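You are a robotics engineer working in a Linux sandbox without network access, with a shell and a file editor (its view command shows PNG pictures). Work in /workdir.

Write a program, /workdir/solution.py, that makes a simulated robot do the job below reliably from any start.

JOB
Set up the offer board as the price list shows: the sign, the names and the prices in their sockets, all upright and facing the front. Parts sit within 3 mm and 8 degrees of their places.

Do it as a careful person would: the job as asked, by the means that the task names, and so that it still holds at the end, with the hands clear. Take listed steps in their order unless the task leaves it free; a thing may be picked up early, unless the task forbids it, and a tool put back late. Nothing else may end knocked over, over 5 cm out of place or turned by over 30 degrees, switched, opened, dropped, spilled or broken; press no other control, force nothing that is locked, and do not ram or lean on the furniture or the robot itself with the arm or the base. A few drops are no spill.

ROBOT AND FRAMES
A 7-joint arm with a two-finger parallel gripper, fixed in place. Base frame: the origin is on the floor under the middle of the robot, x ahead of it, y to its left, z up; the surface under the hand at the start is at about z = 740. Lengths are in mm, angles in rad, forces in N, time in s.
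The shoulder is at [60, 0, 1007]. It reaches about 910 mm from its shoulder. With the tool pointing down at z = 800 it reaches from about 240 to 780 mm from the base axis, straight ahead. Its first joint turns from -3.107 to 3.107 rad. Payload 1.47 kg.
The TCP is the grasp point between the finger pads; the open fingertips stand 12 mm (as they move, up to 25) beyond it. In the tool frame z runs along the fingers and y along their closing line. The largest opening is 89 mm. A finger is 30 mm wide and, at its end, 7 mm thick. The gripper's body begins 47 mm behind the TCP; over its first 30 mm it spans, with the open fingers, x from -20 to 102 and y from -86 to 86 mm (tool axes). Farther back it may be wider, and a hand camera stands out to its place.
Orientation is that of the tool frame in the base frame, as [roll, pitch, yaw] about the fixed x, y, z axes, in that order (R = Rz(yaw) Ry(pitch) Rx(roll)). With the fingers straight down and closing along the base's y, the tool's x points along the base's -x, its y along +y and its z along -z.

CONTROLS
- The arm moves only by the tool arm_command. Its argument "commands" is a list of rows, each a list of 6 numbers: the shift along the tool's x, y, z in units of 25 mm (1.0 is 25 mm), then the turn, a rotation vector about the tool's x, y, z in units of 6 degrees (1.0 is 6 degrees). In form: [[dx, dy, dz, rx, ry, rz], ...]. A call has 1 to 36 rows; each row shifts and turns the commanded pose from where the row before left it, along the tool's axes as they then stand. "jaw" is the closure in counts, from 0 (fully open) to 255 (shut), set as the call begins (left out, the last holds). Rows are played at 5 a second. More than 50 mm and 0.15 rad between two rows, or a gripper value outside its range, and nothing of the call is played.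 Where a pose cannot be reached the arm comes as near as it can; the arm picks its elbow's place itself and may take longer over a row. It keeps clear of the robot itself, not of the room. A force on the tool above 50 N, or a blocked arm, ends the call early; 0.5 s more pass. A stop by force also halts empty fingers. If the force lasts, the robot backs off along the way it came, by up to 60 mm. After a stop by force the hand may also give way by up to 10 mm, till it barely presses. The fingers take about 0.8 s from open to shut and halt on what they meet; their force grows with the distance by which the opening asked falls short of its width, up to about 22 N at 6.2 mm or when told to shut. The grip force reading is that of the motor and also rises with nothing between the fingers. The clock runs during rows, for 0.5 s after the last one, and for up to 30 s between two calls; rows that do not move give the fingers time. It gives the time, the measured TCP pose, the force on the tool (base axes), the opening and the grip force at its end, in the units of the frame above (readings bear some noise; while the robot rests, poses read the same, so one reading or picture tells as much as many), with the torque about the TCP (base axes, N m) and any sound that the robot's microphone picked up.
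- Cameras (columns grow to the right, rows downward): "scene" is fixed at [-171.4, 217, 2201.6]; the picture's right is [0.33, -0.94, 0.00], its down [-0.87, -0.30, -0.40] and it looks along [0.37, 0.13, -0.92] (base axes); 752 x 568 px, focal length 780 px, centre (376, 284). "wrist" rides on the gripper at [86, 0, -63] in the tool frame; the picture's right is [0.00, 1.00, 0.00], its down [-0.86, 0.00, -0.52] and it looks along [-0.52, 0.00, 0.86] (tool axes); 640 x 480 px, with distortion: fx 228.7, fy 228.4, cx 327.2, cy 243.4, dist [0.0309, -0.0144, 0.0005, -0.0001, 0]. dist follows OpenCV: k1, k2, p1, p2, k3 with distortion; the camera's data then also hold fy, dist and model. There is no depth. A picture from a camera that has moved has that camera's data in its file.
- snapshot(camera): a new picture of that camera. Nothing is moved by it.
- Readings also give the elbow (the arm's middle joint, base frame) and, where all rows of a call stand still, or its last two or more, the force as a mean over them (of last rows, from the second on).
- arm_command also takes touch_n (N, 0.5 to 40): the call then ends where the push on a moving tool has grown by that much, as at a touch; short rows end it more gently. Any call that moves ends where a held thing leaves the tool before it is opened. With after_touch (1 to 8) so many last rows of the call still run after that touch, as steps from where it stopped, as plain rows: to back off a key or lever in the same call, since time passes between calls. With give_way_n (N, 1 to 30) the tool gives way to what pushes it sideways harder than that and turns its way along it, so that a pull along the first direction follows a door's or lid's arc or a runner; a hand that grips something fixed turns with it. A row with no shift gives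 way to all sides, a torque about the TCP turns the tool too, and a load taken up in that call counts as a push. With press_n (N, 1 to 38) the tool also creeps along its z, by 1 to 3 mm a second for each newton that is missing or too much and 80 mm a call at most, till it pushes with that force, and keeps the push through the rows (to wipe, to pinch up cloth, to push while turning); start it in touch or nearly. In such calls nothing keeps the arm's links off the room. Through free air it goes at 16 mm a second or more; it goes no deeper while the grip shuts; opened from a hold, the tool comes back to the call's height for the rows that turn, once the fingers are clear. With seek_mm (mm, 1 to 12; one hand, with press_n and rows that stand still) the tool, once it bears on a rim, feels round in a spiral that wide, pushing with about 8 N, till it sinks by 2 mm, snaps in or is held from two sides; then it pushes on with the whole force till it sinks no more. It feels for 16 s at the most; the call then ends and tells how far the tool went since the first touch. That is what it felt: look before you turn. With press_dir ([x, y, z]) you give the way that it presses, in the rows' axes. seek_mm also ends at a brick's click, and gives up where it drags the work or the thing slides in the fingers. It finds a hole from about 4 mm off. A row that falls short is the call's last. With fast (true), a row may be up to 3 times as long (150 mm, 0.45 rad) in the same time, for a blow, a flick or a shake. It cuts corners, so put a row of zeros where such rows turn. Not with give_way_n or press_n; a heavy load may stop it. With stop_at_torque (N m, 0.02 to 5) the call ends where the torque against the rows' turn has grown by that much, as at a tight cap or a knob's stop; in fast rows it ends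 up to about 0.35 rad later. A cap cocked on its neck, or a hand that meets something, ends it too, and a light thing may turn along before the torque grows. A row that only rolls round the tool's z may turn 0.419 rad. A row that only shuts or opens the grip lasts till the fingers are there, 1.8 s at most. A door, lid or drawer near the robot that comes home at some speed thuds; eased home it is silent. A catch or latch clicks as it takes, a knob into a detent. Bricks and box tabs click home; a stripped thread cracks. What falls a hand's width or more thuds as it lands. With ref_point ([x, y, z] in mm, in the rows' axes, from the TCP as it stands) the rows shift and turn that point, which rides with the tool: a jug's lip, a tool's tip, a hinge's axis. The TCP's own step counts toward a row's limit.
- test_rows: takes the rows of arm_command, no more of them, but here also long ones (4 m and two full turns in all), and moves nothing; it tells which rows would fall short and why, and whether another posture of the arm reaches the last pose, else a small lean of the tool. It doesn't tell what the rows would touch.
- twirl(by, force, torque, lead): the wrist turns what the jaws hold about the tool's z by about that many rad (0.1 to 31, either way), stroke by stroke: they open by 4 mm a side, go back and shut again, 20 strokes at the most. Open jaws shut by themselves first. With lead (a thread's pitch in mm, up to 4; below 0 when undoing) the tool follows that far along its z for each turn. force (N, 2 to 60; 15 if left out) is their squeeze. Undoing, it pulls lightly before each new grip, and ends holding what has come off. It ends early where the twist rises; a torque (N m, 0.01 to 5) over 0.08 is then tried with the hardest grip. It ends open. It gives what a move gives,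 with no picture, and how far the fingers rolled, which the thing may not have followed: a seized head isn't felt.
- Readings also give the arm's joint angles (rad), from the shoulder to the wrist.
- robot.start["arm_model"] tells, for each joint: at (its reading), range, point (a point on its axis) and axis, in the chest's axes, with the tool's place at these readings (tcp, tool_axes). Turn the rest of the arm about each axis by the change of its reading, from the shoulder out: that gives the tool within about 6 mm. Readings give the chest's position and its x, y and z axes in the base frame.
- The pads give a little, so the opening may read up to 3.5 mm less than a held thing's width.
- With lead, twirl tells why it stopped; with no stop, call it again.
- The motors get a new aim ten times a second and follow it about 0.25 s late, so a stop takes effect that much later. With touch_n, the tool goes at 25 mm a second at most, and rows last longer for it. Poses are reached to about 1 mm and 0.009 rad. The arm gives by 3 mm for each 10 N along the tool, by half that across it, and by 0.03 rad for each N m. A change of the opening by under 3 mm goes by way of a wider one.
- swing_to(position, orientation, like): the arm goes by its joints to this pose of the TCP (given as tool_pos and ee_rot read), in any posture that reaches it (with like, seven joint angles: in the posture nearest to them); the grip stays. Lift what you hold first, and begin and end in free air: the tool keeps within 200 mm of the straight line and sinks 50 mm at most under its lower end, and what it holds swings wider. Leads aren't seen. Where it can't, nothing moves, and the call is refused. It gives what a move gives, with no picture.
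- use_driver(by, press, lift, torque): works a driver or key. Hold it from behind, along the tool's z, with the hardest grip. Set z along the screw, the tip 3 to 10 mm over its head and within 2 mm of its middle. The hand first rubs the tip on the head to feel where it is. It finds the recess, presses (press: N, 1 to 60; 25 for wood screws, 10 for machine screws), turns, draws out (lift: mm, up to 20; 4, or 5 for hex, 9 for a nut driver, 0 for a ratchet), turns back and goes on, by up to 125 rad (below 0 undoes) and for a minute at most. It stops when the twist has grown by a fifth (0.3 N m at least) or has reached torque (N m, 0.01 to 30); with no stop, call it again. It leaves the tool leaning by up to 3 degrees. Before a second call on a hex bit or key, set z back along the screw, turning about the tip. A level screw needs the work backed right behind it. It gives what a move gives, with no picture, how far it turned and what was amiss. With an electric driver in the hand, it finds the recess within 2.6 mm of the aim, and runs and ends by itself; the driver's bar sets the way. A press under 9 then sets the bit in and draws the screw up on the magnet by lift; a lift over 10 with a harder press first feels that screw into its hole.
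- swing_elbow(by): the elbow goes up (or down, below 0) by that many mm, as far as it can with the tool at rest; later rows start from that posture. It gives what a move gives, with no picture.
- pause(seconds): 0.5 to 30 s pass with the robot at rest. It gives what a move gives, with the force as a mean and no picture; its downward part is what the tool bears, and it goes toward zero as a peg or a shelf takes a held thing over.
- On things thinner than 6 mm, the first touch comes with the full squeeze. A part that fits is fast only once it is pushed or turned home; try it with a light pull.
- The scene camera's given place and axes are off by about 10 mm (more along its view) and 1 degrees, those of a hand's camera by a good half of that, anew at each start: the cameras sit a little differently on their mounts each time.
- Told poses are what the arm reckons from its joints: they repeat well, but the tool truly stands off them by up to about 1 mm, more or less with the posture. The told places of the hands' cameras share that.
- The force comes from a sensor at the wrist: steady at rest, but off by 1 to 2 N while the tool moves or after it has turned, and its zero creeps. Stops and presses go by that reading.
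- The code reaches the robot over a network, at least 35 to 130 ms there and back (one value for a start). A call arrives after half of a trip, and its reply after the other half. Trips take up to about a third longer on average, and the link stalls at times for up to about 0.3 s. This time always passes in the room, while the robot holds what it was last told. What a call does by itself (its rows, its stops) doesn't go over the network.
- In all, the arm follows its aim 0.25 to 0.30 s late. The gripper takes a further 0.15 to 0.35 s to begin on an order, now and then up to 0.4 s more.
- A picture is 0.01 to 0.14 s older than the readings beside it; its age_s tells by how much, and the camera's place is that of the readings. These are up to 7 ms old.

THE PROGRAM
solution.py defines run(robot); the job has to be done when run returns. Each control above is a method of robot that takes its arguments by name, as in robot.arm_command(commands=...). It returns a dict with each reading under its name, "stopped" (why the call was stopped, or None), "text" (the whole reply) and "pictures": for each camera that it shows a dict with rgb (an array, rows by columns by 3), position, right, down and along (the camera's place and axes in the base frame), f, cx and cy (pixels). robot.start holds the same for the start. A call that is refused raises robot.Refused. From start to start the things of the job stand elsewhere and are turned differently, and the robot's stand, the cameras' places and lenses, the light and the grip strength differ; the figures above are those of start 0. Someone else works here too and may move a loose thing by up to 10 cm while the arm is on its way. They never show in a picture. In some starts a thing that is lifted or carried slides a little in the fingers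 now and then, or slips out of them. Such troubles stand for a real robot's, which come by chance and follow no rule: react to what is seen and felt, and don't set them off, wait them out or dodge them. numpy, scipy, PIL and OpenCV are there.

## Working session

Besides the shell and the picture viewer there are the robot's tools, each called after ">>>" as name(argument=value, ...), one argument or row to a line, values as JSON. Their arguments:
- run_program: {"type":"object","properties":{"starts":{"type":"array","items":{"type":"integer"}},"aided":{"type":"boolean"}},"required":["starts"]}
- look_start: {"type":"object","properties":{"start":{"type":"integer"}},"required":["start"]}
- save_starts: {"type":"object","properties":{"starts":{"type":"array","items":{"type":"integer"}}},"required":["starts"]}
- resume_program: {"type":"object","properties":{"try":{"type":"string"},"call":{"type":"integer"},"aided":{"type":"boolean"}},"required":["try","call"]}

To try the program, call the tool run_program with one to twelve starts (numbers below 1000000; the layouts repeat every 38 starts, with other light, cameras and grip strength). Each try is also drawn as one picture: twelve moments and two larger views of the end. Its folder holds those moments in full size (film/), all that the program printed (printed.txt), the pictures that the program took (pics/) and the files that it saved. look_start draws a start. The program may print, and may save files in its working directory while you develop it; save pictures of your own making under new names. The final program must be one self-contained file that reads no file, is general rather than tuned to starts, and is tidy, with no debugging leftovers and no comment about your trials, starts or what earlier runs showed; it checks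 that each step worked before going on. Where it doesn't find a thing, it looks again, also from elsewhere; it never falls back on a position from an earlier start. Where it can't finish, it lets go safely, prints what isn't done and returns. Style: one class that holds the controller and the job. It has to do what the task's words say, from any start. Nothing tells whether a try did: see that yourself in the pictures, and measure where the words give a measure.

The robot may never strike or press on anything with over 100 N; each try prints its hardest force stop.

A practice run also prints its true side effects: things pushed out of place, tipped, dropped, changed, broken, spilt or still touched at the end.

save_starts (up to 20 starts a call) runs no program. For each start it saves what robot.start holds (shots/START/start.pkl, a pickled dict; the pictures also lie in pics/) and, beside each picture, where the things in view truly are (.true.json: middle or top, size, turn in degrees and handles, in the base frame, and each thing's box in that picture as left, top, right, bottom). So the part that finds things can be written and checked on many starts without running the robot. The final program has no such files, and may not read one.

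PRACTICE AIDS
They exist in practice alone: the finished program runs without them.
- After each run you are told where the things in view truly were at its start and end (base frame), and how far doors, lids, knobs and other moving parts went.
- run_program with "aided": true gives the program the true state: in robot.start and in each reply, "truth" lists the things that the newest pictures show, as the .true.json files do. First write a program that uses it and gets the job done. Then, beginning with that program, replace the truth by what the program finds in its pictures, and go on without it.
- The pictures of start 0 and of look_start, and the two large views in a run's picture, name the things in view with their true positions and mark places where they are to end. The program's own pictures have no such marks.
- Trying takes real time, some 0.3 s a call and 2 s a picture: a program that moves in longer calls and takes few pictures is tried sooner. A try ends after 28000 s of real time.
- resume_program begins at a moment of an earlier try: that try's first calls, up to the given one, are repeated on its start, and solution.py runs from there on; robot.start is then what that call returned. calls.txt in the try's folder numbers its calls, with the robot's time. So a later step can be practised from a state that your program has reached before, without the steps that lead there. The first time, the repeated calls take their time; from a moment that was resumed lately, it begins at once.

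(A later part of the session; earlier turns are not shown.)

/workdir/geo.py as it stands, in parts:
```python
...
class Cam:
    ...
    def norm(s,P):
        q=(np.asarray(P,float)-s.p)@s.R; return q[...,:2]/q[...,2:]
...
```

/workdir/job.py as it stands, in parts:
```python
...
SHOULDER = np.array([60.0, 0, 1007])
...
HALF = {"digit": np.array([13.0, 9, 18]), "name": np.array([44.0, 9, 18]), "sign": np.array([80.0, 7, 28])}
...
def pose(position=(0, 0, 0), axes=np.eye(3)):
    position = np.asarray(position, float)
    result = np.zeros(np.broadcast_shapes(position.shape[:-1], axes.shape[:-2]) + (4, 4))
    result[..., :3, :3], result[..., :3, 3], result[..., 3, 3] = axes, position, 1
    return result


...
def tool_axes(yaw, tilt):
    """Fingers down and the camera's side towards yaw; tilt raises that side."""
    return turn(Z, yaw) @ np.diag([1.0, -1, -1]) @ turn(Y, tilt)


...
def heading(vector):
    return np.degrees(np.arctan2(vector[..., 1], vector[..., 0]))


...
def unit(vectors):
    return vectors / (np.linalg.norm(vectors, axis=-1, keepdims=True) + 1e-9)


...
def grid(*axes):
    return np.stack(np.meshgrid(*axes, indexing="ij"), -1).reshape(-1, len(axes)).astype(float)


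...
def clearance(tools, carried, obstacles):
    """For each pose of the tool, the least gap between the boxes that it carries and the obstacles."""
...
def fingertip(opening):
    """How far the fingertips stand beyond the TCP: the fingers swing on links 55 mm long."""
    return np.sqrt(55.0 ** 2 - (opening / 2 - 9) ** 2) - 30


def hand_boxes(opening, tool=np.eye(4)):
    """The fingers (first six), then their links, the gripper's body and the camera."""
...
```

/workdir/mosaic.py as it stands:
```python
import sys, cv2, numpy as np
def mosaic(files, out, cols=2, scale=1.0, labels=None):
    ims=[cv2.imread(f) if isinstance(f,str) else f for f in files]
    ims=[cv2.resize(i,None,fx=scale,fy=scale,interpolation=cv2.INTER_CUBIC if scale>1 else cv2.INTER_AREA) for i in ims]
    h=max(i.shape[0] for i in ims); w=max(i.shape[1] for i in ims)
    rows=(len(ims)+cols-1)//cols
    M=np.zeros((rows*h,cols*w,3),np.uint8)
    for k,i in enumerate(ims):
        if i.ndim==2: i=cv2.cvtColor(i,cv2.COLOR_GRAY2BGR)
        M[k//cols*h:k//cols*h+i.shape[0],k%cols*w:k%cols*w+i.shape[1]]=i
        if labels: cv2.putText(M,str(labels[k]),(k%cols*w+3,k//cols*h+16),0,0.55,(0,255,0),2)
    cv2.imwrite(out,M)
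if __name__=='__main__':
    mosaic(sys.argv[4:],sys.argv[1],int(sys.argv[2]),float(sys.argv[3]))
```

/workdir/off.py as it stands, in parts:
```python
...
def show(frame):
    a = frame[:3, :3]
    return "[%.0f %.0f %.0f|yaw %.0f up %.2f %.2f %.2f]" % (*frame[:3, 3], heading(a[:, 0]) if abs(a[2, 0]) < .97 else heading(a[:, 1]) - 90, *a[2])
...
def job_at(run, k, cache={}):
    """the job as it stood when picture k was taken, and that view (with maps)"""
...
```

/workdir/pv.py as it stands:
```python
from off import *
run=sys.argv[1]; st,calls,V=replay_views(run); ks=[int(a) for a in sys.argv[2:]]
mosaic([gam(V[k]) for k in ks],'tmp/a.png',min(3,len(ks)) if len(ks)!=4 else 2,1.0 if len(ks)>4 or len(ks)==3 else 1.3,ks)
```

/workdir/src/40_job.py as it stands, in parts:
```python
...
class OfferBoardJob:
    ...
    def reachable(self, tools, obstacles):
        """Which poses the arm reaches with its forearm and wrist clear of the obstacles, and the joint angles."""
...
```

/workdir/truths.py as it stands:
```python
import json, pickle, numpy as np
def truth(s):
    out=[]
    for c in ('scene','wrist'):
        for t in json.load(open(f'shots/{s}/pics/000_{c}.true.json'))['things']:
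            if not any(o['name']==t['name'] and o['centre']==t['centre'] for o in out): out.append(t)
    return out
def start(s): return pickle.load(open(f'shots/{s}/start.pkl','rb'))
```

```bash
cd /workdir && cat src/24_parts.py src/26_furn.py; cut -c1-150 src/02_glyphs.py; cat build.py dev.py exp3.py t35.py t14.py lg.sh ed.py
```

```text
def new_part(kind, frame):
    """What is known of a part. It is propped if it does not rest flat on the table or in a tray."""
    return Record(kind=kind, pose=frame, label=None, votes=np.zeros((4, len(LABELS[kind]))), score=0.0, distance=np.inf,
                  looks=0, propped=False, stuck=False, socket=None)


def part_edge_table(half):
    """Rows of (point, direction, normals of the two faces that meet there)."""
    rows = []
    for axis, first, second in itertools.product(range(3), (-1, 1), (-1, 1)):
        along, normals = np.eye(3)[axis], np.eye(3)[[axis - 1, axis - 2]] * [[first], [second]]
        for place in np.linspace(-1, 1, int(np.sqrt(half[axis]) * 1.4) + 1) * (half[axis] - 2.5):
            rows.append([along * place + normals.sum(0) * (half - ROUNDING), along, *normals])
    return np.array(rows)


PART_EDGES = {kind: part_edge_table(half) for kind, half in HALF.items()}
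PLAIN_CHANNELS = {"digit": (0, 2), "name": (0, 1, 2), "sign": (0, 1, 2)}


def part_edges(view, frame, kind, hiders):
    """A part's edges in sight. The white top of a name is brighter than all round it."""
    points, along, normals = PART_EDGES[kind][:, 0], PART_EDGES[kind][:, 1], PART_EDGES[kind][:, 2:]
    eye, world = view.pose[:3, 3], apply(frame, points)
    facing = np.einsum("nij,nj->ni", normals, unit((eye - world) @ frame[:3, :3]))
    keep = (facing.max(1) > 0.03) & in_sight(view, world) & ~screened(world + 6 * unit(eye - world), eye, hiders, 1.5)
    rise = normals @ frame[2, :3]
    on_top = (rise.max(1) > 0.9) & (kind == "name")
    outward = np.where(on_top[:, None], normals[np.arange(len(points)), rise.argmin(1)], normals.sum(1))
    return placed_edges(frame, points, along, outward, -1 * on_top, keep)


def outline_scores(view, image, kind, axes, middles):
    """How well a part fits the image at each of some nearby middles: its colour (first channel) should
    end at its outline, and its top should be brighter (second channel) than all round it."""
    points, along, normals = (PART_EDGES[kind][:, k] @ axes.T for k in (0, 1, slice(2, 4)))
    way = view.pose[:3, 3] - middles.mean(0)
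    facing = np.einsum("nij,nj->ni", normals, way - points)
    rim, top = facing[:, 0] * facing[:, 1] < 0, normals[..., 2].max(1) > normals[..., 2].max() - 0.01
    across = unit(np.cross(along, way - points)) * max(2.0, np.linalg.norm(way) / 130)
    outward = np.where(top[:, None], normals.sum(1) * (1, 1, 0), normals.sum(1))
    across *= np.sign(np.sum(across * outward, 1))[:, None]
    inside, outside = (sample(image, project(view, middles[:, None] + (points + side * across)[rim | top])) for side in (-1, 1))
    rim, top = rim[rim | top], top[rim | top]
    colour = (inside[:, rim, 0].mean(1) + inside[:, top, 0].mean(1)) / 2 - outside[:, rim, 0].mean(1)
    return 0.6 * colour + np.clip(inside - outside, -0.4, 0.4)[:, top, 1].mean(1)


def search_part(view, image, kind, pixels, ground):
    """The likeliest pose for each way of resting, of a part whose middle shows at one of the pixels."""
    found = []
    for rest in (UPRIGHT, FLAT, ON_END):
        height = ground + abs(rest[2]) @ HALF[kind]
        cells = np.unique(np.round(on_level(view, pixels, height)[:, :2] / 3), axis=0) * 3
        middles = np.c_[cells, np.full(len(cells), height)][::1 + len(cells) // 600]
        step = 120 / (abs(rest[0]) @ HALF[kind]) ** 0.9
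        turns = turn(Z, np.arange(0, 180, step)) @ rest
        scores = np.array([outline_scores(view, image, kind, axes, middles) for axes in turns])
        i, j = np.unravel_index(scores.argmax(), scores.shape)
        found.append(pose(middles[j], turns[i]))
    return found


def silhouette_scores(frames, kind, views, images):
    """For poses of a part, the images' sum over its silhouettes, as a share of their usual area."""
    half, total = HALF[kind], 0
    counts = np.ceil(np.sqrt(half) * 1.1).astype(int)
    for view, image in zip(views, images):
        way = np.einsum("nij,ni->nj", frames[:, :3, :3], unit(view.pose[:3, 3] - frames[:, :3, 3]))
        for axis in range(3):
            face = grid(*([1] if k == axis else (np.arange(n) + 0.5) * 2 / n - 1 for k, n in enumerate(counts))) * half
            points = frames[:, None, :3, 3] + (face * np.sign(way)[:, None]) @ np.swapaxes(frames[:, :3, :3], 1, 2)
            total = total + sample(image, project(view, points)).mean(1) * abs(way[:, axis]) / half[axis]
    return total / (len(views) * np.sum(0.5 / half))


def search_silhouettes(kind, views, images, middle):
    """Poses near a point, turned any way, whose silhouettes best fill the images' positive parts."""
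    chance = np.random.default_rng(0)
    spread = 8 + HALF[kind][0] / 5
    frames = pose(middle + chance.normal(0, spread, (20000, 3)), Rotation.from_quat(chance.normal(size=(20000, 4))).as_matrix())
    frames = frames[np.argsort(-silhouette_scores(frames, kind, views, images))[:60]]
    levers = np.sqrt(np.sum(HALF[kind] ** 2) - HALF[kind] ** 2)
    for size in np.geomspace(5, 0.8, 10):
        steps = chance.normal(0, size, (60 * 60, 6)) * (np.arange(60 * 60) % 60 > 0)[:, None]
        tries = np.repeat(frames, 60, 0) @ pose(steps[:, :3], Rotation.from_rotvec(1.5 * steps[:, 3:] / levers).as_matrix())
        scores = silhouette_scores(tries, kind, views, images).reshape(60, 60)
        frames = tries[np.arange(60) * 60 + scores.argmax(1)]
    found = []
    for frame in frames[np.argsort(-scores.max(1))]:
        if all(differences(frame @ np.array(FLIPS), other).min() > 8 for other in found):
            found.append(frame)
    return found[:12]


def face_points(face, half_width, half_height, spacing=0.5):
    """A table of points on a face, laid out as it is read."""
    columns, rows = (np.arange(spacing / 2 - half, half, spacing) for half in (half_width, half_height))
    return apply(face, np.stack(np.meshgrid(columns, -rows, [0.0]), -1)[:, :, 0])


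@functools.lru_cache(None)
def artwork(label, layout, half_width, half_height):
    """The print of a face at two cells to the mm."""
    rows, columns, packed = GLYPHS[label]
    bits = np.unpackbits(np.frombuffer(base64.b85decode(packed), np.uint8))[:rows * columns].reshape(rows, columns)
    width, height, rise, bar = layout
    x, y, _ = np.moveaxis(face_points(np.eye(4), half_width, half_height), 2, 0)
    scale = max(columns / width, rows / height)
    art = sample(bits, np.dstack([x * scale + (columns - 1) / 2, (rise - y) * scale + (rows - 1) / 2]))
    if bar:
        art[(abs(x) < bar[0] / 2) & (abs(y - bar[2]) < bar[1] / 2)] = bar[3]
    return art


def ink(view, points, kind):
    """How much print there is at a table of points on one face."""
    red, green, _ = np.moveaxis(sample(view.rgb, project(view, points), cv2.INTER_CUBIC) + 4, 2, 0)
    if kind == "name":
        return 1 - green / np.percentile(green, 85, axis=1)[:, None]
    return green / red if kind == "sign" else 1 - green / red


def fineness(view, face):
    """Pixels per mm of a face's width and of its height, or below 0 if it is turned away."""
    middle, right, up = project(view, apply(face, [(0, 0, 0), X, Y]))
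    right, up = right - middle, up - middle
    return (right[1] * up[0] - right[0] * up[1]) / (np.linalg.norm([up, right], axis=1) + 1e-9)


def read_face(view, face, half_width, half_height, kind, place, hiders=()):
    """For each label of the kind, the evidence that the face bears it rather than nothing."""
    layout, votes = LAYOUTS.get((kind, place)), np.zeros(len(LABELS[kind]))
    fine, corners = fineness(view, face), apply(face, grid((-0.8, 0, 0.8), (-0.8, 0, 0.8), [1]) * (half_width, half_height, 2))
    if layout is None or not in_sight(view, corners).all() or screened(corners, view.pose[:3, 3], hiders).any():
        return votes
    weight = ramp(fine[1] * layout[1], 4, 11) * ramp(fine[0], 0.15, 0.35)
    if weight == 0:
        return votes
    border = 4 if kind != "digit" or place == "list" else 2
    seen = ink(view, face_points(face, half_width, half_height)[border:-border, border:-border], kind)
    seen = cv2.GaussianBlur(np.float32(seen), (0, 0), 0.8)
    for index, label in enumerate(LABELS[kind]):
        blur = np.hypot(1.5 / fine, 0.8)
        art = cv2.GaussianBlur(artwork(label, layout, half_width, half_height), (0, 0), sigmaX=blur[0], sigmaY=blur[1])
        shared = cv2.matchTemplate(art, seen, cv2.TM_CCOEFF).max() / seen.size
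        spread = art[border:-border, border:-border].var()
        gain = np.clip(shared / spread, 0.12, 1.2)
        misfit = max(seen.var() - 2 * gain * shared + gain ** 2 * spread, 0)
        votes[index] = weight * np.log((seen.var() + 4e-4) / (misfit + 4e-4))
    return votes


def read_part(view, frame, kind, hiders):
    """The evidence for each label (columns) and for each way that the part may be flipped (rows)."""
    x, y, z = HALF[kind]
    return np.array([read_face(view, frame @ flip @ pose(z * Z), x, y, kind, "top", hiders) +
                     read_face(view, frame @ flip @ pose(-y * Y, FLAT), x, PRINTED, kind, "front", hiders) for flip in FLIPS])


def held_edges(view, frame, kind, fingers):
    """The edges of a part in the fingers."""
    points, along, normals = PART_EDGES[kind][:, 0], PART_EDGES[kind][:, 1], PART_EDGES[kind][:, 2:]
    eye, world = view.pose[:3, 3], apply(frame, points)
    facing = np.einsum("nij,nj->ni", normals, unit((eye - world) @ frame[:3, :3]))
    keep = (facing.max(1) > 0.03) & in_sight(view, world) & ~screened(world, eye, fingers)
    return placed_edges(frame, points, along, normals.sum(1), np.zeros(len(points)), keep)


def table_layers(views, maps_of, hiders):
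    """A function that sums, over the views, whether a point is in sight and the values of some maps there."""
    images = [np.dstack([np.ones(view.valid.shape), *maps_of(view)]).astype(np.float32)
              * (view.valid & ~cover(view, hiders, 4))[..., None] for view in views]
    return lambda points: sum(sample(image, project(view, points)) for view, image in zip(views, images))


def mean_of(group, channel):
    """A map's mean under a group of points, drawn to 0 where few of them are in sight."""
    return group[..., channel] / (group[..., 0] + 0.15)


def find_level(layers, groups, score, middle, reach, yaw_range):
    """A coarse and a fine sweep. Gives the score and the pose."""
    _, x, y, yaw = sweep(layers, groups, score, middle, reach, 10, range(0, yaw_range, 6))
    best, x, y, yaw = sweep(layers, groups, score, (x, y, middle[2]), 20, 2.5, yaw + np.arange(-8, 8.1, 1))
    return best, level_pose(x, y, middle[2], yaw)


def find_tray(views, colour, middle, hiders):
    half_x, half_y = TRAYS[colour]
    layers = table_layers(views, lambda view: [getattr(view.maps, colour), view.maps.wood], hiders)
    groups = [np.concatenate([outline(half_x + way * gap, half_y + way * gap, 8, 30) for gap in (3, 14)]) for way in (-1, 1)]
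    score, frame = find_level(layers, groups, lambda inner, outer: mean_of(inner, 1) - mean_of(outer, 1)
                              + (mean_of(outer, 2) - mean_of(inner, 2)) / 2, middle, 550, 180)
    return Record(pose=frame, half=(half_x, half_y)) if score > 0.55 else None


def find_basket(views, middle, hiders):
    half_x, half_y, height = BASKET
    layers = table_layers(views, lambda view: [np.maximum(view.maps.red, view.maps.blue), view.maps.grey, view.maps.wood], hiders)
    groups = [grid(np.linspace(-100, 100, 5), np.linspace(-160, 160, 7), [height]),
              outline(half_x - 5, half_y - 5, height, 30), outline(half_x + 25, half_y + 25, height, 30)]
    score, frame = find_level(layers, groups, lambda inner, rim, outer: mean_of(inner, 1) + mean_of(rim, 2) - mean_of(rim, 3)
                              + (mean_of(outer, 3) - mean_of(outer, 2)) / 2, middle, 750, 180)
    if score < 0.7:
        return None
    layers = table_layers(views, lambda view: [np.clip(view.maps.light, -0.5, 0.6) * view.maps.grey + view.maps.grey / 2], hiders)
    groups = [outline(half_x + gap, half_y + gap, height, 15) for gap in (-2, -10, 6)]
    _, x, y, yaw = sweep(layers, groups, lambda rim, inner, outer: 2 * mean_of(rim, 1) - mean_of(inner, 1) - mean_of(outer, 1),
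                         frame[:3, 3], 30, 2, heading(frame[:3, 0]) + np.arange(-8, 8.1, 1))
    return level_pose(x, y, middle[2], yaw)


SHEET = pose(3.5 * Z, turn(X, 90 - SHEET_LEAN))


def sheet_edges(view, stand):
    """The edges of the list's pale fields on their dark ground, and the ground's own."""
    rows = []
    for x, y, half_x, half_y, sign in [(x, 132.7, half, 82.1, -1) for x, _, half, _ in FIELDS[:4]] + [(0, 154.2, 190, 108.2, 1)]:
        for point in outline(half_x, half_y, 0, 20):
            outward = np.sign(point) * (abs(point) == (half_x, half_y, 1))
            rows.append([*(point + (x, y, 0)), *np.cross(Z, outward), *outward, sign])
    rows = np.array(rows)
    keep = in_sight(view, apply(stand @ SHEET, rows[:, :3])) & ((rows[:, 7] == 0) | (rows[:, 1] > 60))
    return placed_edges(stand @ SHEET, rows[:, :3], rows[:, 3:6], rows[:, 6:9], rows[:, 9], keep)


def find_list(views, middle, hiders):
    """The pose of the foot of the price list, or None."""
    layers = table_layers(views, lambda view: [view.maps.digit, view.maps.grey, ramp(view.maps.light, -0.2, -0.5)], hiders)
    rows = [y for _, y, _, _ in FIELDS[::4]]
    groups = [np.r_[grid([x + dx for x, _, _, _ in FIELDS[1:4] for dx in (-10, 10)], rows, [0]), grid(range(-100, 101, 50), [238], [0])],
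              np.r_[grid(range(-160, -20, 30), rows, [0]), grid(range(-180, 181, 60), (15, 280), [0])],
              np.r_[grid((-4, 55, 68, 183), rows, [0]), grid((-170, -140, 140, 170), [238], [0])]]
    _, stand = find_level(layers, [apply(SHEET, group) for group in groups], lambda printed, pale, dark: mean_of(printed, 1)
                              + mean_of(pale, 2) + mean_of(dark, 3) - mean_of(dark, 1) - mean_of(pale, 1), middle, 750, 360)
    stand, support, count = fit_pose(stand, views, [shade(view) for view in views], sheet_edges,
                                     (10, 10, 3, 0.01, 0.005, 0.05), (4, 3, 2, 1.5))
    return stand if support > 0.5 and count > 50 else None


def read_list(views, stand):
    """The label of each field of the list, or None where the views leave it in doubt."""
    labels = []
    for (x, y, half_x, half_y), socket in zip(FIELDS, SOCKETS):
        kind = socket[0]
        votes = sum(read_face(view, stand @ SHEET @ pose((x, y, 0)), half_x, half_y, kind, "list") for view in views)
        second, best = np.sort(votes)[-2:]
        labels.append(LABELS[kind][votes.argmax()] if best > 0.5 and best - second > 0.3 else None)
    return labels

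# The lettering as bitmaps: rows, columns and the packed bits.
GLYPHS = {
    "0": (24, 16, "2fz>TANW7~d_H_Wcpms4_#gNm_#gNm_#gNm_#gNmcpi8jd_F#WKl~r~5AXxP"),
    "1": (24, 16, "1Hcc!Kfr&$f579w1Hc2o1Hc2o1Hc2|1Hc2o1Hc2o1Hc2o1HcF1FaH1k|Nnpf"),
    "2": (24, 16, "2jCz0Km33Gd_H&|03QG!06qXd0Db`c0r&&(2jCBY9{@f8egJ*||NQ^||NlS!"),
    "3": (24, 16, "2jCz0Km33Gd_HhK03HB706qYG1NZ~@1N;E|06qX803UE4_#ga!fBrxGANU8r"),
    "4": (24, 18, "02}}hfCu0M_yPU^e}F&W9{2~I1IK~k;COgE9uEhHgW=))|NsC0|Nr^;`~V&R2Y>;<0B`"),
    "5": (24, 16, "Km33EfBb*=cmQ|+cmVhS|KR`l|NQ^{cs>9h03QG!03QG!_#XUzfBb*=AMgjj"),
    "6": (24, 16, "1K<z%AN)W3K0JH~cmQ|+_yGU-|NQ^{{(kr$_#gNmcprEld>%eNKl~s35AXxP"),
    "7": (24, 16, "fBgUc|Nnpg0Db^I06YME0C)iS0Pq3u1K<PT2fzow2fz=24}cGV4}cE<4*&)L"),
    "8": (24, 16, "2jCz0Km2}vd_H&{cpi8jd_F(?Km0%ZKm2??cpms4_#gNm_#b>efBrxGANU90"),
    "9": (24, 16, "2jCz0Klp$Ad_MRd_#XHl_#gNm_&<DqfB!%K5B~rk03HAyI6i!QfBZlAAMgjj"),
    "SOY SAUCE": (14, 111, "AAo!e4gmZCfM6hg2mJqo{v135{s)1;;r}1~|BwDWa1Z<sgTcrCKlgw<967)o06zzVo(ymg0B{^XfH(kt4+l5^;1"
        "7V{IDP<p0PY+Q@BzRN;lOZw0Dl9FI3M5x{|EPg;P3!Hhd6LQzz6;T{{g_@00$5F;D3M)00I63fxrL<Kk>ll02~2>-VOtR3?6v%!_N;m2"
        "mc@Z2LK=a;N$-f{(tBEAMg$UKl6dZ{15p5<M0oF2ml{|00ZC$z<+="),
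    "OYSTER SAUCE": (14, 144, "4}bsxzyJUMH~<fT0000E01O}DgOC6JAM^hJKfrJp7(d7UfAPbg`2IhG|A2qMcsLk;=lpPZ_Z|Q|909|?cmVh"
        "~Jn+W=a5#P*02mwr!N7O`_&6Nk2LRwWeh&Z`909|?egOD59pDFm;5a-7;20m{|A0S${5T!p2mIhTJOTI^AA|n@58?he9pDG};5ZlncsL"
        "vZ{{R8w{x}`r2LNz*7yvvt90A7w0O$WaJm3cac<>kqJUko&!+;?7k32Z=#{fU@7$5jJALoOBf9C@q_<!gAAHWz7@E9Nc0f0Zk01xm#$N"
        "m5S004jh000004*&oFfDQlv"),
    "SUGAR": (14, 68, "AA<n_@Bx5-2mEk2f51Es{&D96j~)Zy@csaBIN)G@4hQfD1DpT{;NW+Fa5=yLW)25GhXb4d4lwZG{BSwL@Z%5s0p|mp9"
        "}oEVfCg|mz;XYM9N=Svjt3k#;Li>`aPaei&JKUU{s;az9N=;I55OOT0K@_"),
    "VINEGAR": (14, 86, "z%vX4Kj3}<a3AA=&Ui8Zhx`NJ|LzAl;KzVGcn^ce+&JgM901^8J`M+P<DZOh2LJ)wI2_{+elfrt00wa2bBsCM$Nq2"
        "tIK%&raOXQ8@x$=r5BwQ}ocwSH1H=A2@O}<)@xUAhANb+G_&LYN05}|QbAyAx=MNqL`0;_x4i5ty9DniujsrLx00000e}V7-06-u"),
    "SPECIAL OFFER": (16, 87, "00000000000001Z@bTh2U=I&G`SJ1d=j?dEA3pu_^Y`};-1&fiapQ;Q4(=KG^8oJQhY!vT+%xm$0o~({AC4"
        "cqVCT#OyXT%i9zJ}*-<St?&%S;fc=3a~Fb?iKeEb~2!#93l9o#VC`MZOLe*VBaxM9Qd_XiLC{lI^4!-wbY51;${z<l9{kI#r79(H%Y`N"
        "Id9h5#NI00#hJ00$8O0000000000000"),
}
import glob,sys,re
src=''.join(open(f).read() for f in sorted(glob.glob('/workdir/src/*.py')))
if len(sys.argv)>1 and sys.argv[1]=='final': src=''.join(l for l in src.splitlines(True) if not l.rstrip().endswith('# DEV'))
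else: src+=open('/workdir/dev.py').read()
if len(sys.argv)>2:
    src+='\n'+open(sys.argv[2]).read()
    import pickle
    R=[]
    for a in sys.argv[3:]:
        run,pic=a.split(':'); calls=pickle.load(open(f'/workdir/runs/{run}/calls.pkl','rb'))[1]
        i=[i for i,c in enumerate(calls) if c[0]=='snapshot'][int(pic)-1]
        while 'tool_pos' not in calls[i][2]: i-=1
        R.append((run,int(pic),{k:calls[i][2][k] for k in ('time','tool_pos')})); print('resume',run,'at call',i+1)
    if R: src+='\nRESUME=%r\n'%R
open('/workdir/solution.py','w').write(src)
compile(src,'solution.py','exec')


# ---- practice only
import copy, pickle, time, traceback
np.set_printoptions(precision=1, suppress=True, linewidth=200)
def _show(frame):
    a = frame[:3, :3]
    return "[%.0f %.0f %.0f|yaw %.0f up %.2f %.2f %.2f]" % (*frame[:3, 3], heading(a[:, 0]) if abs(a[2, 0]) < .97 else heading(a[:, 1]) - 90, *a[2])
class _Spy:
    def __init__(s, robot): s.r = robot; s.start = robot.start; s.Refused = robot.Refused; s.calls = []; s.out = open('log.txt', 'w', buffering=1); s.time = 0; s.pic = 0
    def __getattr__(s, name):
        def call(**k):
            r = getattr(s.r, name)(**k)
            keep = {a: b for a, b in r.items() if a != 'pictures' or name == 'snapshot'}
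            if name == 'snapshot':
                s.pic += 1
                keep['pictures'] = {c: {**p, 'rgb': cv2.imencode('.png', p['rgb'])[1]} for c, p in r['pictures'].items()}
                print('-- picture', s.pic, 'call', len(s.calls) + 1, 't', s.time, file=s.out)
            s.calls.append((name, k, keep)); s.time = r.get('time', s.time)
            if r.get('stopped') and 'touch_n' not in k and 'seek_mm' not in k: print('STOPPED', name, r['stopped'], file=s.out)
            if 'would fall short' in r: print('SHORT', r['would fall short'], file=s.out)
            extra = [l for l in r.get('text', '').split('\n') if 'sound' in l or 'heard' in l]
            if extra: print('SOUND', extra, file=s.out)
            return r
        return call
def run(robot):
    spy = _Spy(robot)
    OfferBoardJob.log = lambda self, *a: print(*a, file=spy.out)
    OfferBoardJob.show = staticmethod(_show)
    states = [None]
    def keep(self):
        states.append(copy.deepcopy({k: v for k, v in vars(self).items() if k not in ('robot', 'views', 'reading')}))
    OfferBoardJob.keep_state = keep
    t = time.process_time()
    try:
        job = OfferBoardJob(spy)
        if 'RESUME' in globals():
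            def miss(entry):
                r = entry[2]
                return abs(r['time'] - robot.start['time']) / 10 + np.abs(np.subtract(r['tool_pos'], robot.start['tool_pos'])).sum()
            name, picture, _ = min(RESUME, key=miss)
            folder = '/workdir/runs/%s/' % name
            spy.start = pickle.load(open(folder + 'calls.pkl', 'rb'))[0]
            vars(job).update(pickle.load(open(folder + 'states.pkl', 'rb'))[picture])
        globals().get('experiment', OfferBoardJob.run)(job)
    except Exception:
        print(traceback.format_exc()[-700:]); print(traceback.format_exc(), file=spy.out)
    print('cpu %.0f s, robot %.0f s, %d pictures' % (time.process_time() - t, spy.time, spy.pic))
    pickle.dump(({a: b for a, b in spy.start.items() if a != 'pictures'}, spy.calls), open('calls.pkl', 'wb'))
    pickle.dump(states, open('states.pkl', 'wb'))
def experiment(J):
    """drops each part once on its way"""
    rng = np.random.default_rng(int(J.reading['tool_pos'][0] * 10)); done = set(); insert = OfferBoardJob.insert
    def dropping(self, socket):
        if socket not in done and rng.random() < DROP:
            done.add(socket)
            self.travel(self.holding(self.socket_pose(socket), 70), descend=False)
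            off = np.r_[rng.normal(0, rng.choice([1.5, 6, 25]), 2), 0]
            if np.linalg.norm(off) < 8: off[2] = -rng.uniform(0, self.height_over(self.socket_pose(socket)) - 30)
            self.move(shifted(self.tool, off), shifted(self.tool, off))
            self.log('TEST DROP', off)
            self.opening = self.held.width + 5
            self.reading = self.robot.arm_command(commands=[[0.0] * 6] * 4, jaw=int((OPEN - self.opening) / .347))
            self.strays.append((self.held.kind, self.tool[:3, 3])); self.held = None
            raise RuntimeError('test drop')
        insert(self, socket)
    OfferBoardJob.insert = dropping
    J.run()
DROP = 0.7
from off import *
def report(J):
    for p in J.parts: p.stuck=False
    inv=np.linalg.inv(J.board)
    for p in [p for p in J.parts if p.propped or (p.kind=='sign' and p.pose[2,2]<.5)]:
        t=time.time(); m=J.plan(p,None); print(' ',p.kind,p.label,show(inv@p.pose),'plan',None if m is None else show(inv@m.tool)+' -> '+show(m.target),'%.1fs'%(time.time()-t))
        if m is None:
            t=time.time(); costs=all_grips(p.kind).costs+J.resting_costs(p.kind,p.pose)
            for s in J.slides(p):
                st=J.stroke(p,s); print('     slide',(s@J.board[:3,:3]).round(),'takeable',next(J.takes(p,shifted(p.pose,s),costs),None) is not None,'stroke',st and show(inv@st[0]))
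            for o in J.parts:
                g=clearance(o.pose[None],[(np.eye(4),HALF[o.kind])],[(p.pose,HALF[p.kind])])[0]
                if o is not p and g<25: m=J.plan(o,None); print('     neighbour',o.label,o.socket,round(g),m and show(inv@m.tool))
            print('     finite grips',np.isfinite(costs).sum(),'%.1fs'%(time.time()-t))
for a in sys.argv[1:]:
    run,k=a.split(':'); J,v=job_at(run,int(k)); print(a); report(J)
from off import *
WANT=['SUGAR','3','6','0','OYSTER SAUCE','5','8','0','SOY SAUCE','7','9','5','SPECIAL OFFER']
def tilt(t): return round(np.degrees(np.arctan2(t[2,0],-t[2,2])))
t=time.time(); print([len(all_grips(k).costs) for k in HALF],time.time()-t)
for st in ALL:
    J=OfferBoardJob(types.SimpleNamespace(start=start(st))); J.mount,J.board,J.table_z=pickle.load(open(f'/workdir/tmp/cal{st}.pkl','rb'))
    J.parts,J.stand,J.basket,J.trays=pickle.load(open(f'tmp/world{st}.pkl','rb')); out=[]; t0=time.time()
    for p in J.parts: p.propped=False
    for s,w in enumerate(WANT):
        c=[p for p in J.parts if p.label==w and p.socket is None] or [p for p in J.parts if p.label is None and p.kind==SOCKETS[s][0] and p.score>1.3]
        if not c: out.append(w+':none'); continue
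        p=c[0]; o=w[:3]+':'
        for k in range(4):
            m=J.plan(p,s)
            if m is None: o+='FAIL'+show(p.pose); break
            sk=wrapped(heading(m.tool[:3,1])-heading((p.pose@m.grip)[:3,1]))
            o+=f'({tilt(m.tool)},{tilt(m.target@m.grip)}'+(f' w{m.width:.0f}' if m.width>20 else '')+(f' sk{sk:.0f}' if abs(sk)>1 else '')+(' tight' if m.opening<m.width+10 else '')+')'; p.pose=m.target
            if m.socket is not None: p.socket=s; break
        if not o.endswith(':(0,0)'): out.append(o)
    print(st,round(time.time()-t0,1),' '.join(out))
#!/bin/bash
grep -v "^  new\|^  gone\|^calibrate\|^  board [0-9]\|^furn\|^  File\|^    \|^Traceback\|^$" runs/$1/log.txt | awk '/^-- picture/{printf "[%s] ",$3; next}{print}' | cut -c1-${3:-170} | tail -n ${2:-20}
def sub(f,a,b):
    s=open(f).read(); assert s.count(a)==1,(f,a,s.count(a)); open(f,'w').write(s.replace(a,b))
def between(f,a,b,new):
    s=open(f).read(); i=s.index(a); j=s.index(b,i); open(f,'w').write(s[:i]+new+s[j:])
J='src/40_job.py'
```

```bash
cd /workdir && cat off.py && python t35.py 014_start0:255 2>&1 | tail -30
```

```text
import glob, pickle, time, sys, types, json
import numpy as np
np.set_printoptions(precision=2,suppress=True,linewidth=200)
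src=''.join(open(f).read() for f in sorted(glob.glob('/workdir/src/*.py')))
open('/workdir/job.py','w').write(src)
from job import *
import job, traceback; job.traceback=traceback
from truths import *
from mosaic import mosaic
def show(frame):
    a = frame[:3, :3]
    return "[%.0f %.0f %.0f|yaw %.0f up %.2f %.2f %.2f]" % (*frame[:3, 3], heading(a[:, 0]) if abs(a[2, 0]) < .97 else heading(a[:, 1]) - 90, *a[2])
OfferBoardJob.show=staticmethod(show); OfferBoardJob.log=lambda s,*a: print(*a) if getattr(s,'verbose',0) else None
OfferBoardJob.keep_state=lambda s: None
def tool_of(r): return pose(r['tool_pos'],Rotation.from_euler('xyz',r['ee_rot']).as_matrix())
def load(st,run='005'):
    L=pickle.load(open(f'/workdir/runs/{run}_start{st}/log.pkl','rb'))
    J=OfferBoardJob(types.SimpleNamespace(start=start(st%38)))
    for t,r,s in L:
        if 'wrist' not in s['pictures'] or r is None: continue
        v=make_view(s['pictures']['wrist'],tool_of(r),r['grip_width']); v.tag=t; v.truth=s.get('truth'); J.aim_view(v); J.views.append(v)
    J.wood=wood_tint(J.views[1])
    for v in J.views: v.wood=wood_tint(v,J.wood)
    return J
def true_board(v):
    t=[t for t in v.truth if t['name']=='offer board'][0]; return np.array([*t['centre'][:2],t['yaw']])
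def xyy(b): return np.array([b[0,3],b[1,3],heading(b[:3,0])])
SETS=(25,22,6,19,7,18,14,3)
ALL=SETS+(13,15,21,28,32,37)
def loadc(st):
    J=load(st,"005" if st in SETS else "006"); J.mount,J.board,J.table_z=pickle.load(open(f'/workdir/tmp/cal{st}.pkl','rb')); J.calibrated=True
    for v in J.views: J.aim_view(v)
    return J
WORD=dict(zip('zero one two three four five six seven eight nine'.split(),'0123456789'))
def true_parts(st,v=None):
    """upright parts etc. from the union of start truth and the view's truth"""
    T=list(v.truth) if v is not None else []
    out=[]
    for t in T:
        n=t['name']
        if 'block' in n or 'sign' in n:
            kind='sign' if 'sign' in n else 'name' if 'name' in n else 'digit'
            label='SPECIAL OFFER' if kind=='sign' else n.replace(' name block','').upper() if kind=='name' else WORD[n.split()[1]]
            out.append(Record(kind=kind,label=label,tilt=t['tilt'],pose=level_pose(*t['centre'],t['yaw']),raw=t))
    return out
def true_thing(v,name):
    for t in v.truth:
        if t['name']==name: return t
def draw_box(im,v,frame,half,col,scale=1,org=(0,0)):
    P=(project(v,apply(frame,CORNERS*half))-org+.5)*scale-.5
    for i in range(8):
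        for b in (1,2,4):
            if not i&b: cv2.line(im,tuple(np.round(P[i]*16).clip(-1e6,1e6).astype(int)),tuple(np.round(P[i|b]*16).clip(-1e6,1e6).astype(int)),col,1,cv2.LINE_AA,4)
def crop(v,point,r=40,scale=4,img=None):
    c=project(v,np.array(point)).round().astype(int)-r
    src=v.rgb[...,::-1] if img is None else cv2.cvtColor((img*255).clip(0,255).astype(np.uint8),cv2.COLOR_GRAY2BGR)
    im=cv2.warpAffine(np.ascontiguousarray(src),np.float32([[1,0,-c[0]],[0,1,-c[1]]]),(2*r,2*r))
    return cv2.resize(im,None,fx=scale,fy=scale,interpolation=cv2.INTER_CUBIC),c
def replay_views(run):
    st,calls=pickle.load(open(f'/workdir/runs/{run}/calls.pkl','rb')); r=st; V=[None]
    for i,(name,k,rep) in enumerate(calls):
        if 'tool_pos' in rep: r=rep
        if name=='snapshot':
            p=dict(list(rep['pictures'].values())[0]); p['rgb']=cv2.imdecode(p['rgb'],1)
            v=make_view(p,tool_of(r),r['grip_width']); v.truth=rep.get('truth'); v.call=i+1; v.reading=r; V.append(v)
    return st,calls,V
def gam(v,g=.75): return (255*(v.rgb[...,::-1]/255.)**g).astype(np.uint8)
class Replay:
    class Refused(Exception): pass
    def __init__(s, run):
        s.start, s.calls = pickle.load(open(f'/workdir/runs/{run}/calls.pkl','rb')); s.i = 0
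    def __getattr__(s, name):
        def call(**k):
            n, kk, r = s.calls[s.i]; s.i += 1
            assert n == name, (n, name, s.i)
            if name == 'snapshot':
                r = {**r, 'pictures': {c: {**p, 'rgb': cv2.imdecode(p['rgb'], 1)} for c, p in r['pictures'].items()}}
            return r
        return call
def job_at(run, k, cache={}):
    """the job as it stood when picture k was taken, and that view (with maps)"""
    if run not in cache:
        cache.clear(); cache[run]=replay_views(run)+(pickle.load(open(f'/workdir/runs/{run}/states.pkl','rb')),)
    st,calls,V,S=cache[run]
    import copy
    J=OfferBoardJob(types.SimpleNamespace(start=st)); vars(J).update(copy.deepcopy(S[k])); v=copy.copy(V[k]); J.reading=v.reading; J.aim_view(v)
    if J.wood is not None: v.maps=colours(v,wood_tint(v,J.wood))
    return J,v
def states(run): return pickle.load(open(f'/workdir/runs/{run}/states.pkl','rb'))
     slide [ -0. -24.   0.] takeable True stroke None
     slide [ 17. -17.   0.] takeable False stroke None
     slide [ 19. -19.   0.] takeable True stroke None
     slide [ -0. -27.   0.] takeable True stroke None
     slide [-30. -30.   0.] takeable True stroke None
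     slide [-54.   0.   0.] takeable True stroke None
     neighbour 3 1 18 [12 -81 49|yaw 90 up -0.00 0.00 -1.00]
     neighbour OYSTER SAUCE 4 12 [-74 -23 89|yaw -0 up -0.00 0.00 -1.00]
     neighbour 5 5 18 [12 -23 81|yaw 90 up -0.00 0.00 -1.00]
     finite grips 508 2.4s
  digit None [102 -81 26|yaw 6 up 0.97 -0.03 0.25] plan [93 -80 56|yaw 180 up -0.10 -0.03 -0.99] -> [224 414 759|yaw -67 up 0.00 0.00 1.00] 0.3s
  digit 9 [64 35 91|yaw 0 up 0.00 0.00 1.00] plan [64 35 109|yaw 0 up -0.00 0.00 -1.00] -> [272 583 763|yaw 70 up 0.00 0.00 1.00] 0.1s
  sign None [-1 233 7|yaw -180 up -0.00 1.00 0.00] plan None 2.3s
     slide [24. -0.  0.] takeable False stroke [-99 224 32|yaw 90 up 0.34 0.00 -0.94]
     slide [17. 17.  0.] takeable False stroke None
     slide [ 0. 24.  0.] takeable False stroke None
     slide [-24.   0.   0.] takeable False stroke [97 224 32|yaw 90 up 0.34 0.00 -0.94]
     slide [-17. -17.   0.] takeable False stroke None
     slide [ -0. -24.   0.] takeable False stroke None
     slide [ 17. -17.   0.] takeable False stroke None
     slide [-17.  17.   0.] takeable False stroke None
     slide [-45.   0.   0.] takeable False stroke [97 224 32|yaw 90 up 0.34 0.00 -0.94]
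     slide [-51.  51.   0.] takeable False stroke None
     slide [  -0. -105.    0.] takeable False stroke None
     slide [120.   0.   0.] takeable False stroke [-99 224 32|yaw 90 up 0.34 0.00 -0.94]
     slide [85. 85.  0.] takeable False stroke None
     slide [  0. 120.   0.] takeable False stroke None
     slide [-85. -85.   0.] takeable False stroke None
     slide [ 85. -85.   0.] takeable False stroke None
     finite grips 124 6.7s
```

```bash
cd /workdir && cat > t36.py <<'E'
from off import *
J,v=job_at('014_start0',255)
p=[p for p in J.parts if p.kind=='sign'][0]; print(show(p.pose), show(J.board), show(J.stand), np.linalg.norm((p.pose[:3,3]-SHOULDER)[:2]))
inv=np.linalg.inv(J.board)
print('stand in board', show(inv@J.stand))
part=p
for slide in (J.board[:3,:3]@(0,-24,0), J.board[:3,:3]@(17,-17,0), J.board[:3,:3]@(-17,-17,0)):
    way, own, obstacles, hand = unit(slide), [(part.pose, HALF[part.kind])], J.obstacles(part), hand_boxes(0)
    choices = grid(range(0, 360, 90), (0, 20, -20, 40, 55), (0, -5, 5, -10, 10), (-4, 2, 8, 13))
    axes = np.array([tool_axes(heading(way) + yaw, tilt) for yaw, tilt, _, _ in choices])
    tools = pose(part.pose[:3, 3] + choices[:, 2:] @ [np.cross(Z, way), Z] - fingertip(0) * axes[:, :, 2], axes)
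    good = clearance(tools, hand[:6], own) < -4
    print('hit',good.sum())
    while (touching := clearance(tools, hand, own) < 4).any():
        tools[touching, :3, 3] -= 2 * way
    c=clearance(tools,hand,obstacles)>1.5
    print('clear',(good&c).sum(), choices[good&c][:,:2].tolist()[::5])
    r=J.reachable(tools,obstacles)[0]; print('reach',(good&r).sum(), choices[good&r][::5].tolist(), (good&r&c).sum())
E
python t36.py; python pv.py 014_start0 255
```

```text
[628 556 748|yaw 134 up -0.00 1.00 0.00] [461 394 741|yaw -46 up 0.00 0.00 1.00] [369 772 743|yaw -35 up 0.01 0.01 1.00] 794.6007038824675
stand in board [-336 197 2|yaw 11 up 0.01 0.01 1.00]
hit 300
clear 145 [[0.0, 0.0], [0.0, 0.0], [0.0, 20.0], [0.0, 20.0], [0.0, -20.0], [0.0, -20.0], [0.0, 40.0], [0.0, 55.0], [0.0, 55.0], [90.0, 0.0], [90.0, 0.0], [90.0, 20.0], [90.0, 20.0], [90.0, -20.0], [90.0, -20.0], [180.0, 0.0], [180.0, 0.0], [180.0, 20.0], [180.0, 20.0], [180.0, -20.0], [180.0, -20.0], [180.0, 40.0], [270.0, 0.0], [270.0, 0.0], [270.0, 20.0], [270.0, 20.0], [270.0, 40.0], [270.0, 55.0], [270.0, 55.0]]
reach 0 [] 0
hit 300
clear 113 [[0.0, 0.0], [0.0, 0.0], [0.0, 20.0], [0.0, -20.0], [0.0, -20.0], [90.0, 0.0], [90.0, 0.0], [90.0, -20.0], [90.0, -20.0], [180.0, 0.0], [180.0, 0.0], [180.0, 20.0], [180.0, 20.0], [180.0, 40.0], [180.0, 55.0], [180.0, 55.0], [270.0, 0.0], [270.0, 0.0], [270.0, 20.0], [270.0, 20.0], [270.0, 40.0], [270.0, 55.0], [270.0, 55.0]]
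reach 0 [] 0
hit 300
clear 180 [[0.0, 0.0], [0.0, 0.0], [0.0, 20.0], [0.0, 20.0], [0.0, -20.0], [0.0, -20.0], [0.0, 40.0], [0.0, 55.0], [0.0, 55.0], [90.0, 0.0], [90.0, 0.0], [90.0, 20.0], [90.0, 20.0], [90.0, -20.0], [90.0, -20.0], [90.0, 40.0], [90.0, 55.0], [90.0, 55.0], [180.0, 0.0], [180.0, 0.0], [180.0, 20.0], [180.0, 20.0], [180.0, -20.0], [180.0, -20.0], [180.0, 40.0], [180.0, 55.0], [180.0, 55.0], [270.0, 0.0], [270.0, 0.0], [270.0, 20.0], [270.0, 20.0], [270.0, -20.0], [270.0, -20.0], [270.0, 40.0], [270.0, 55.0], [270.0, 55.0]]
reach 0 [] 0
```

```bash
cd /workdir && python build.py && echo ok
```

```text
ok
```

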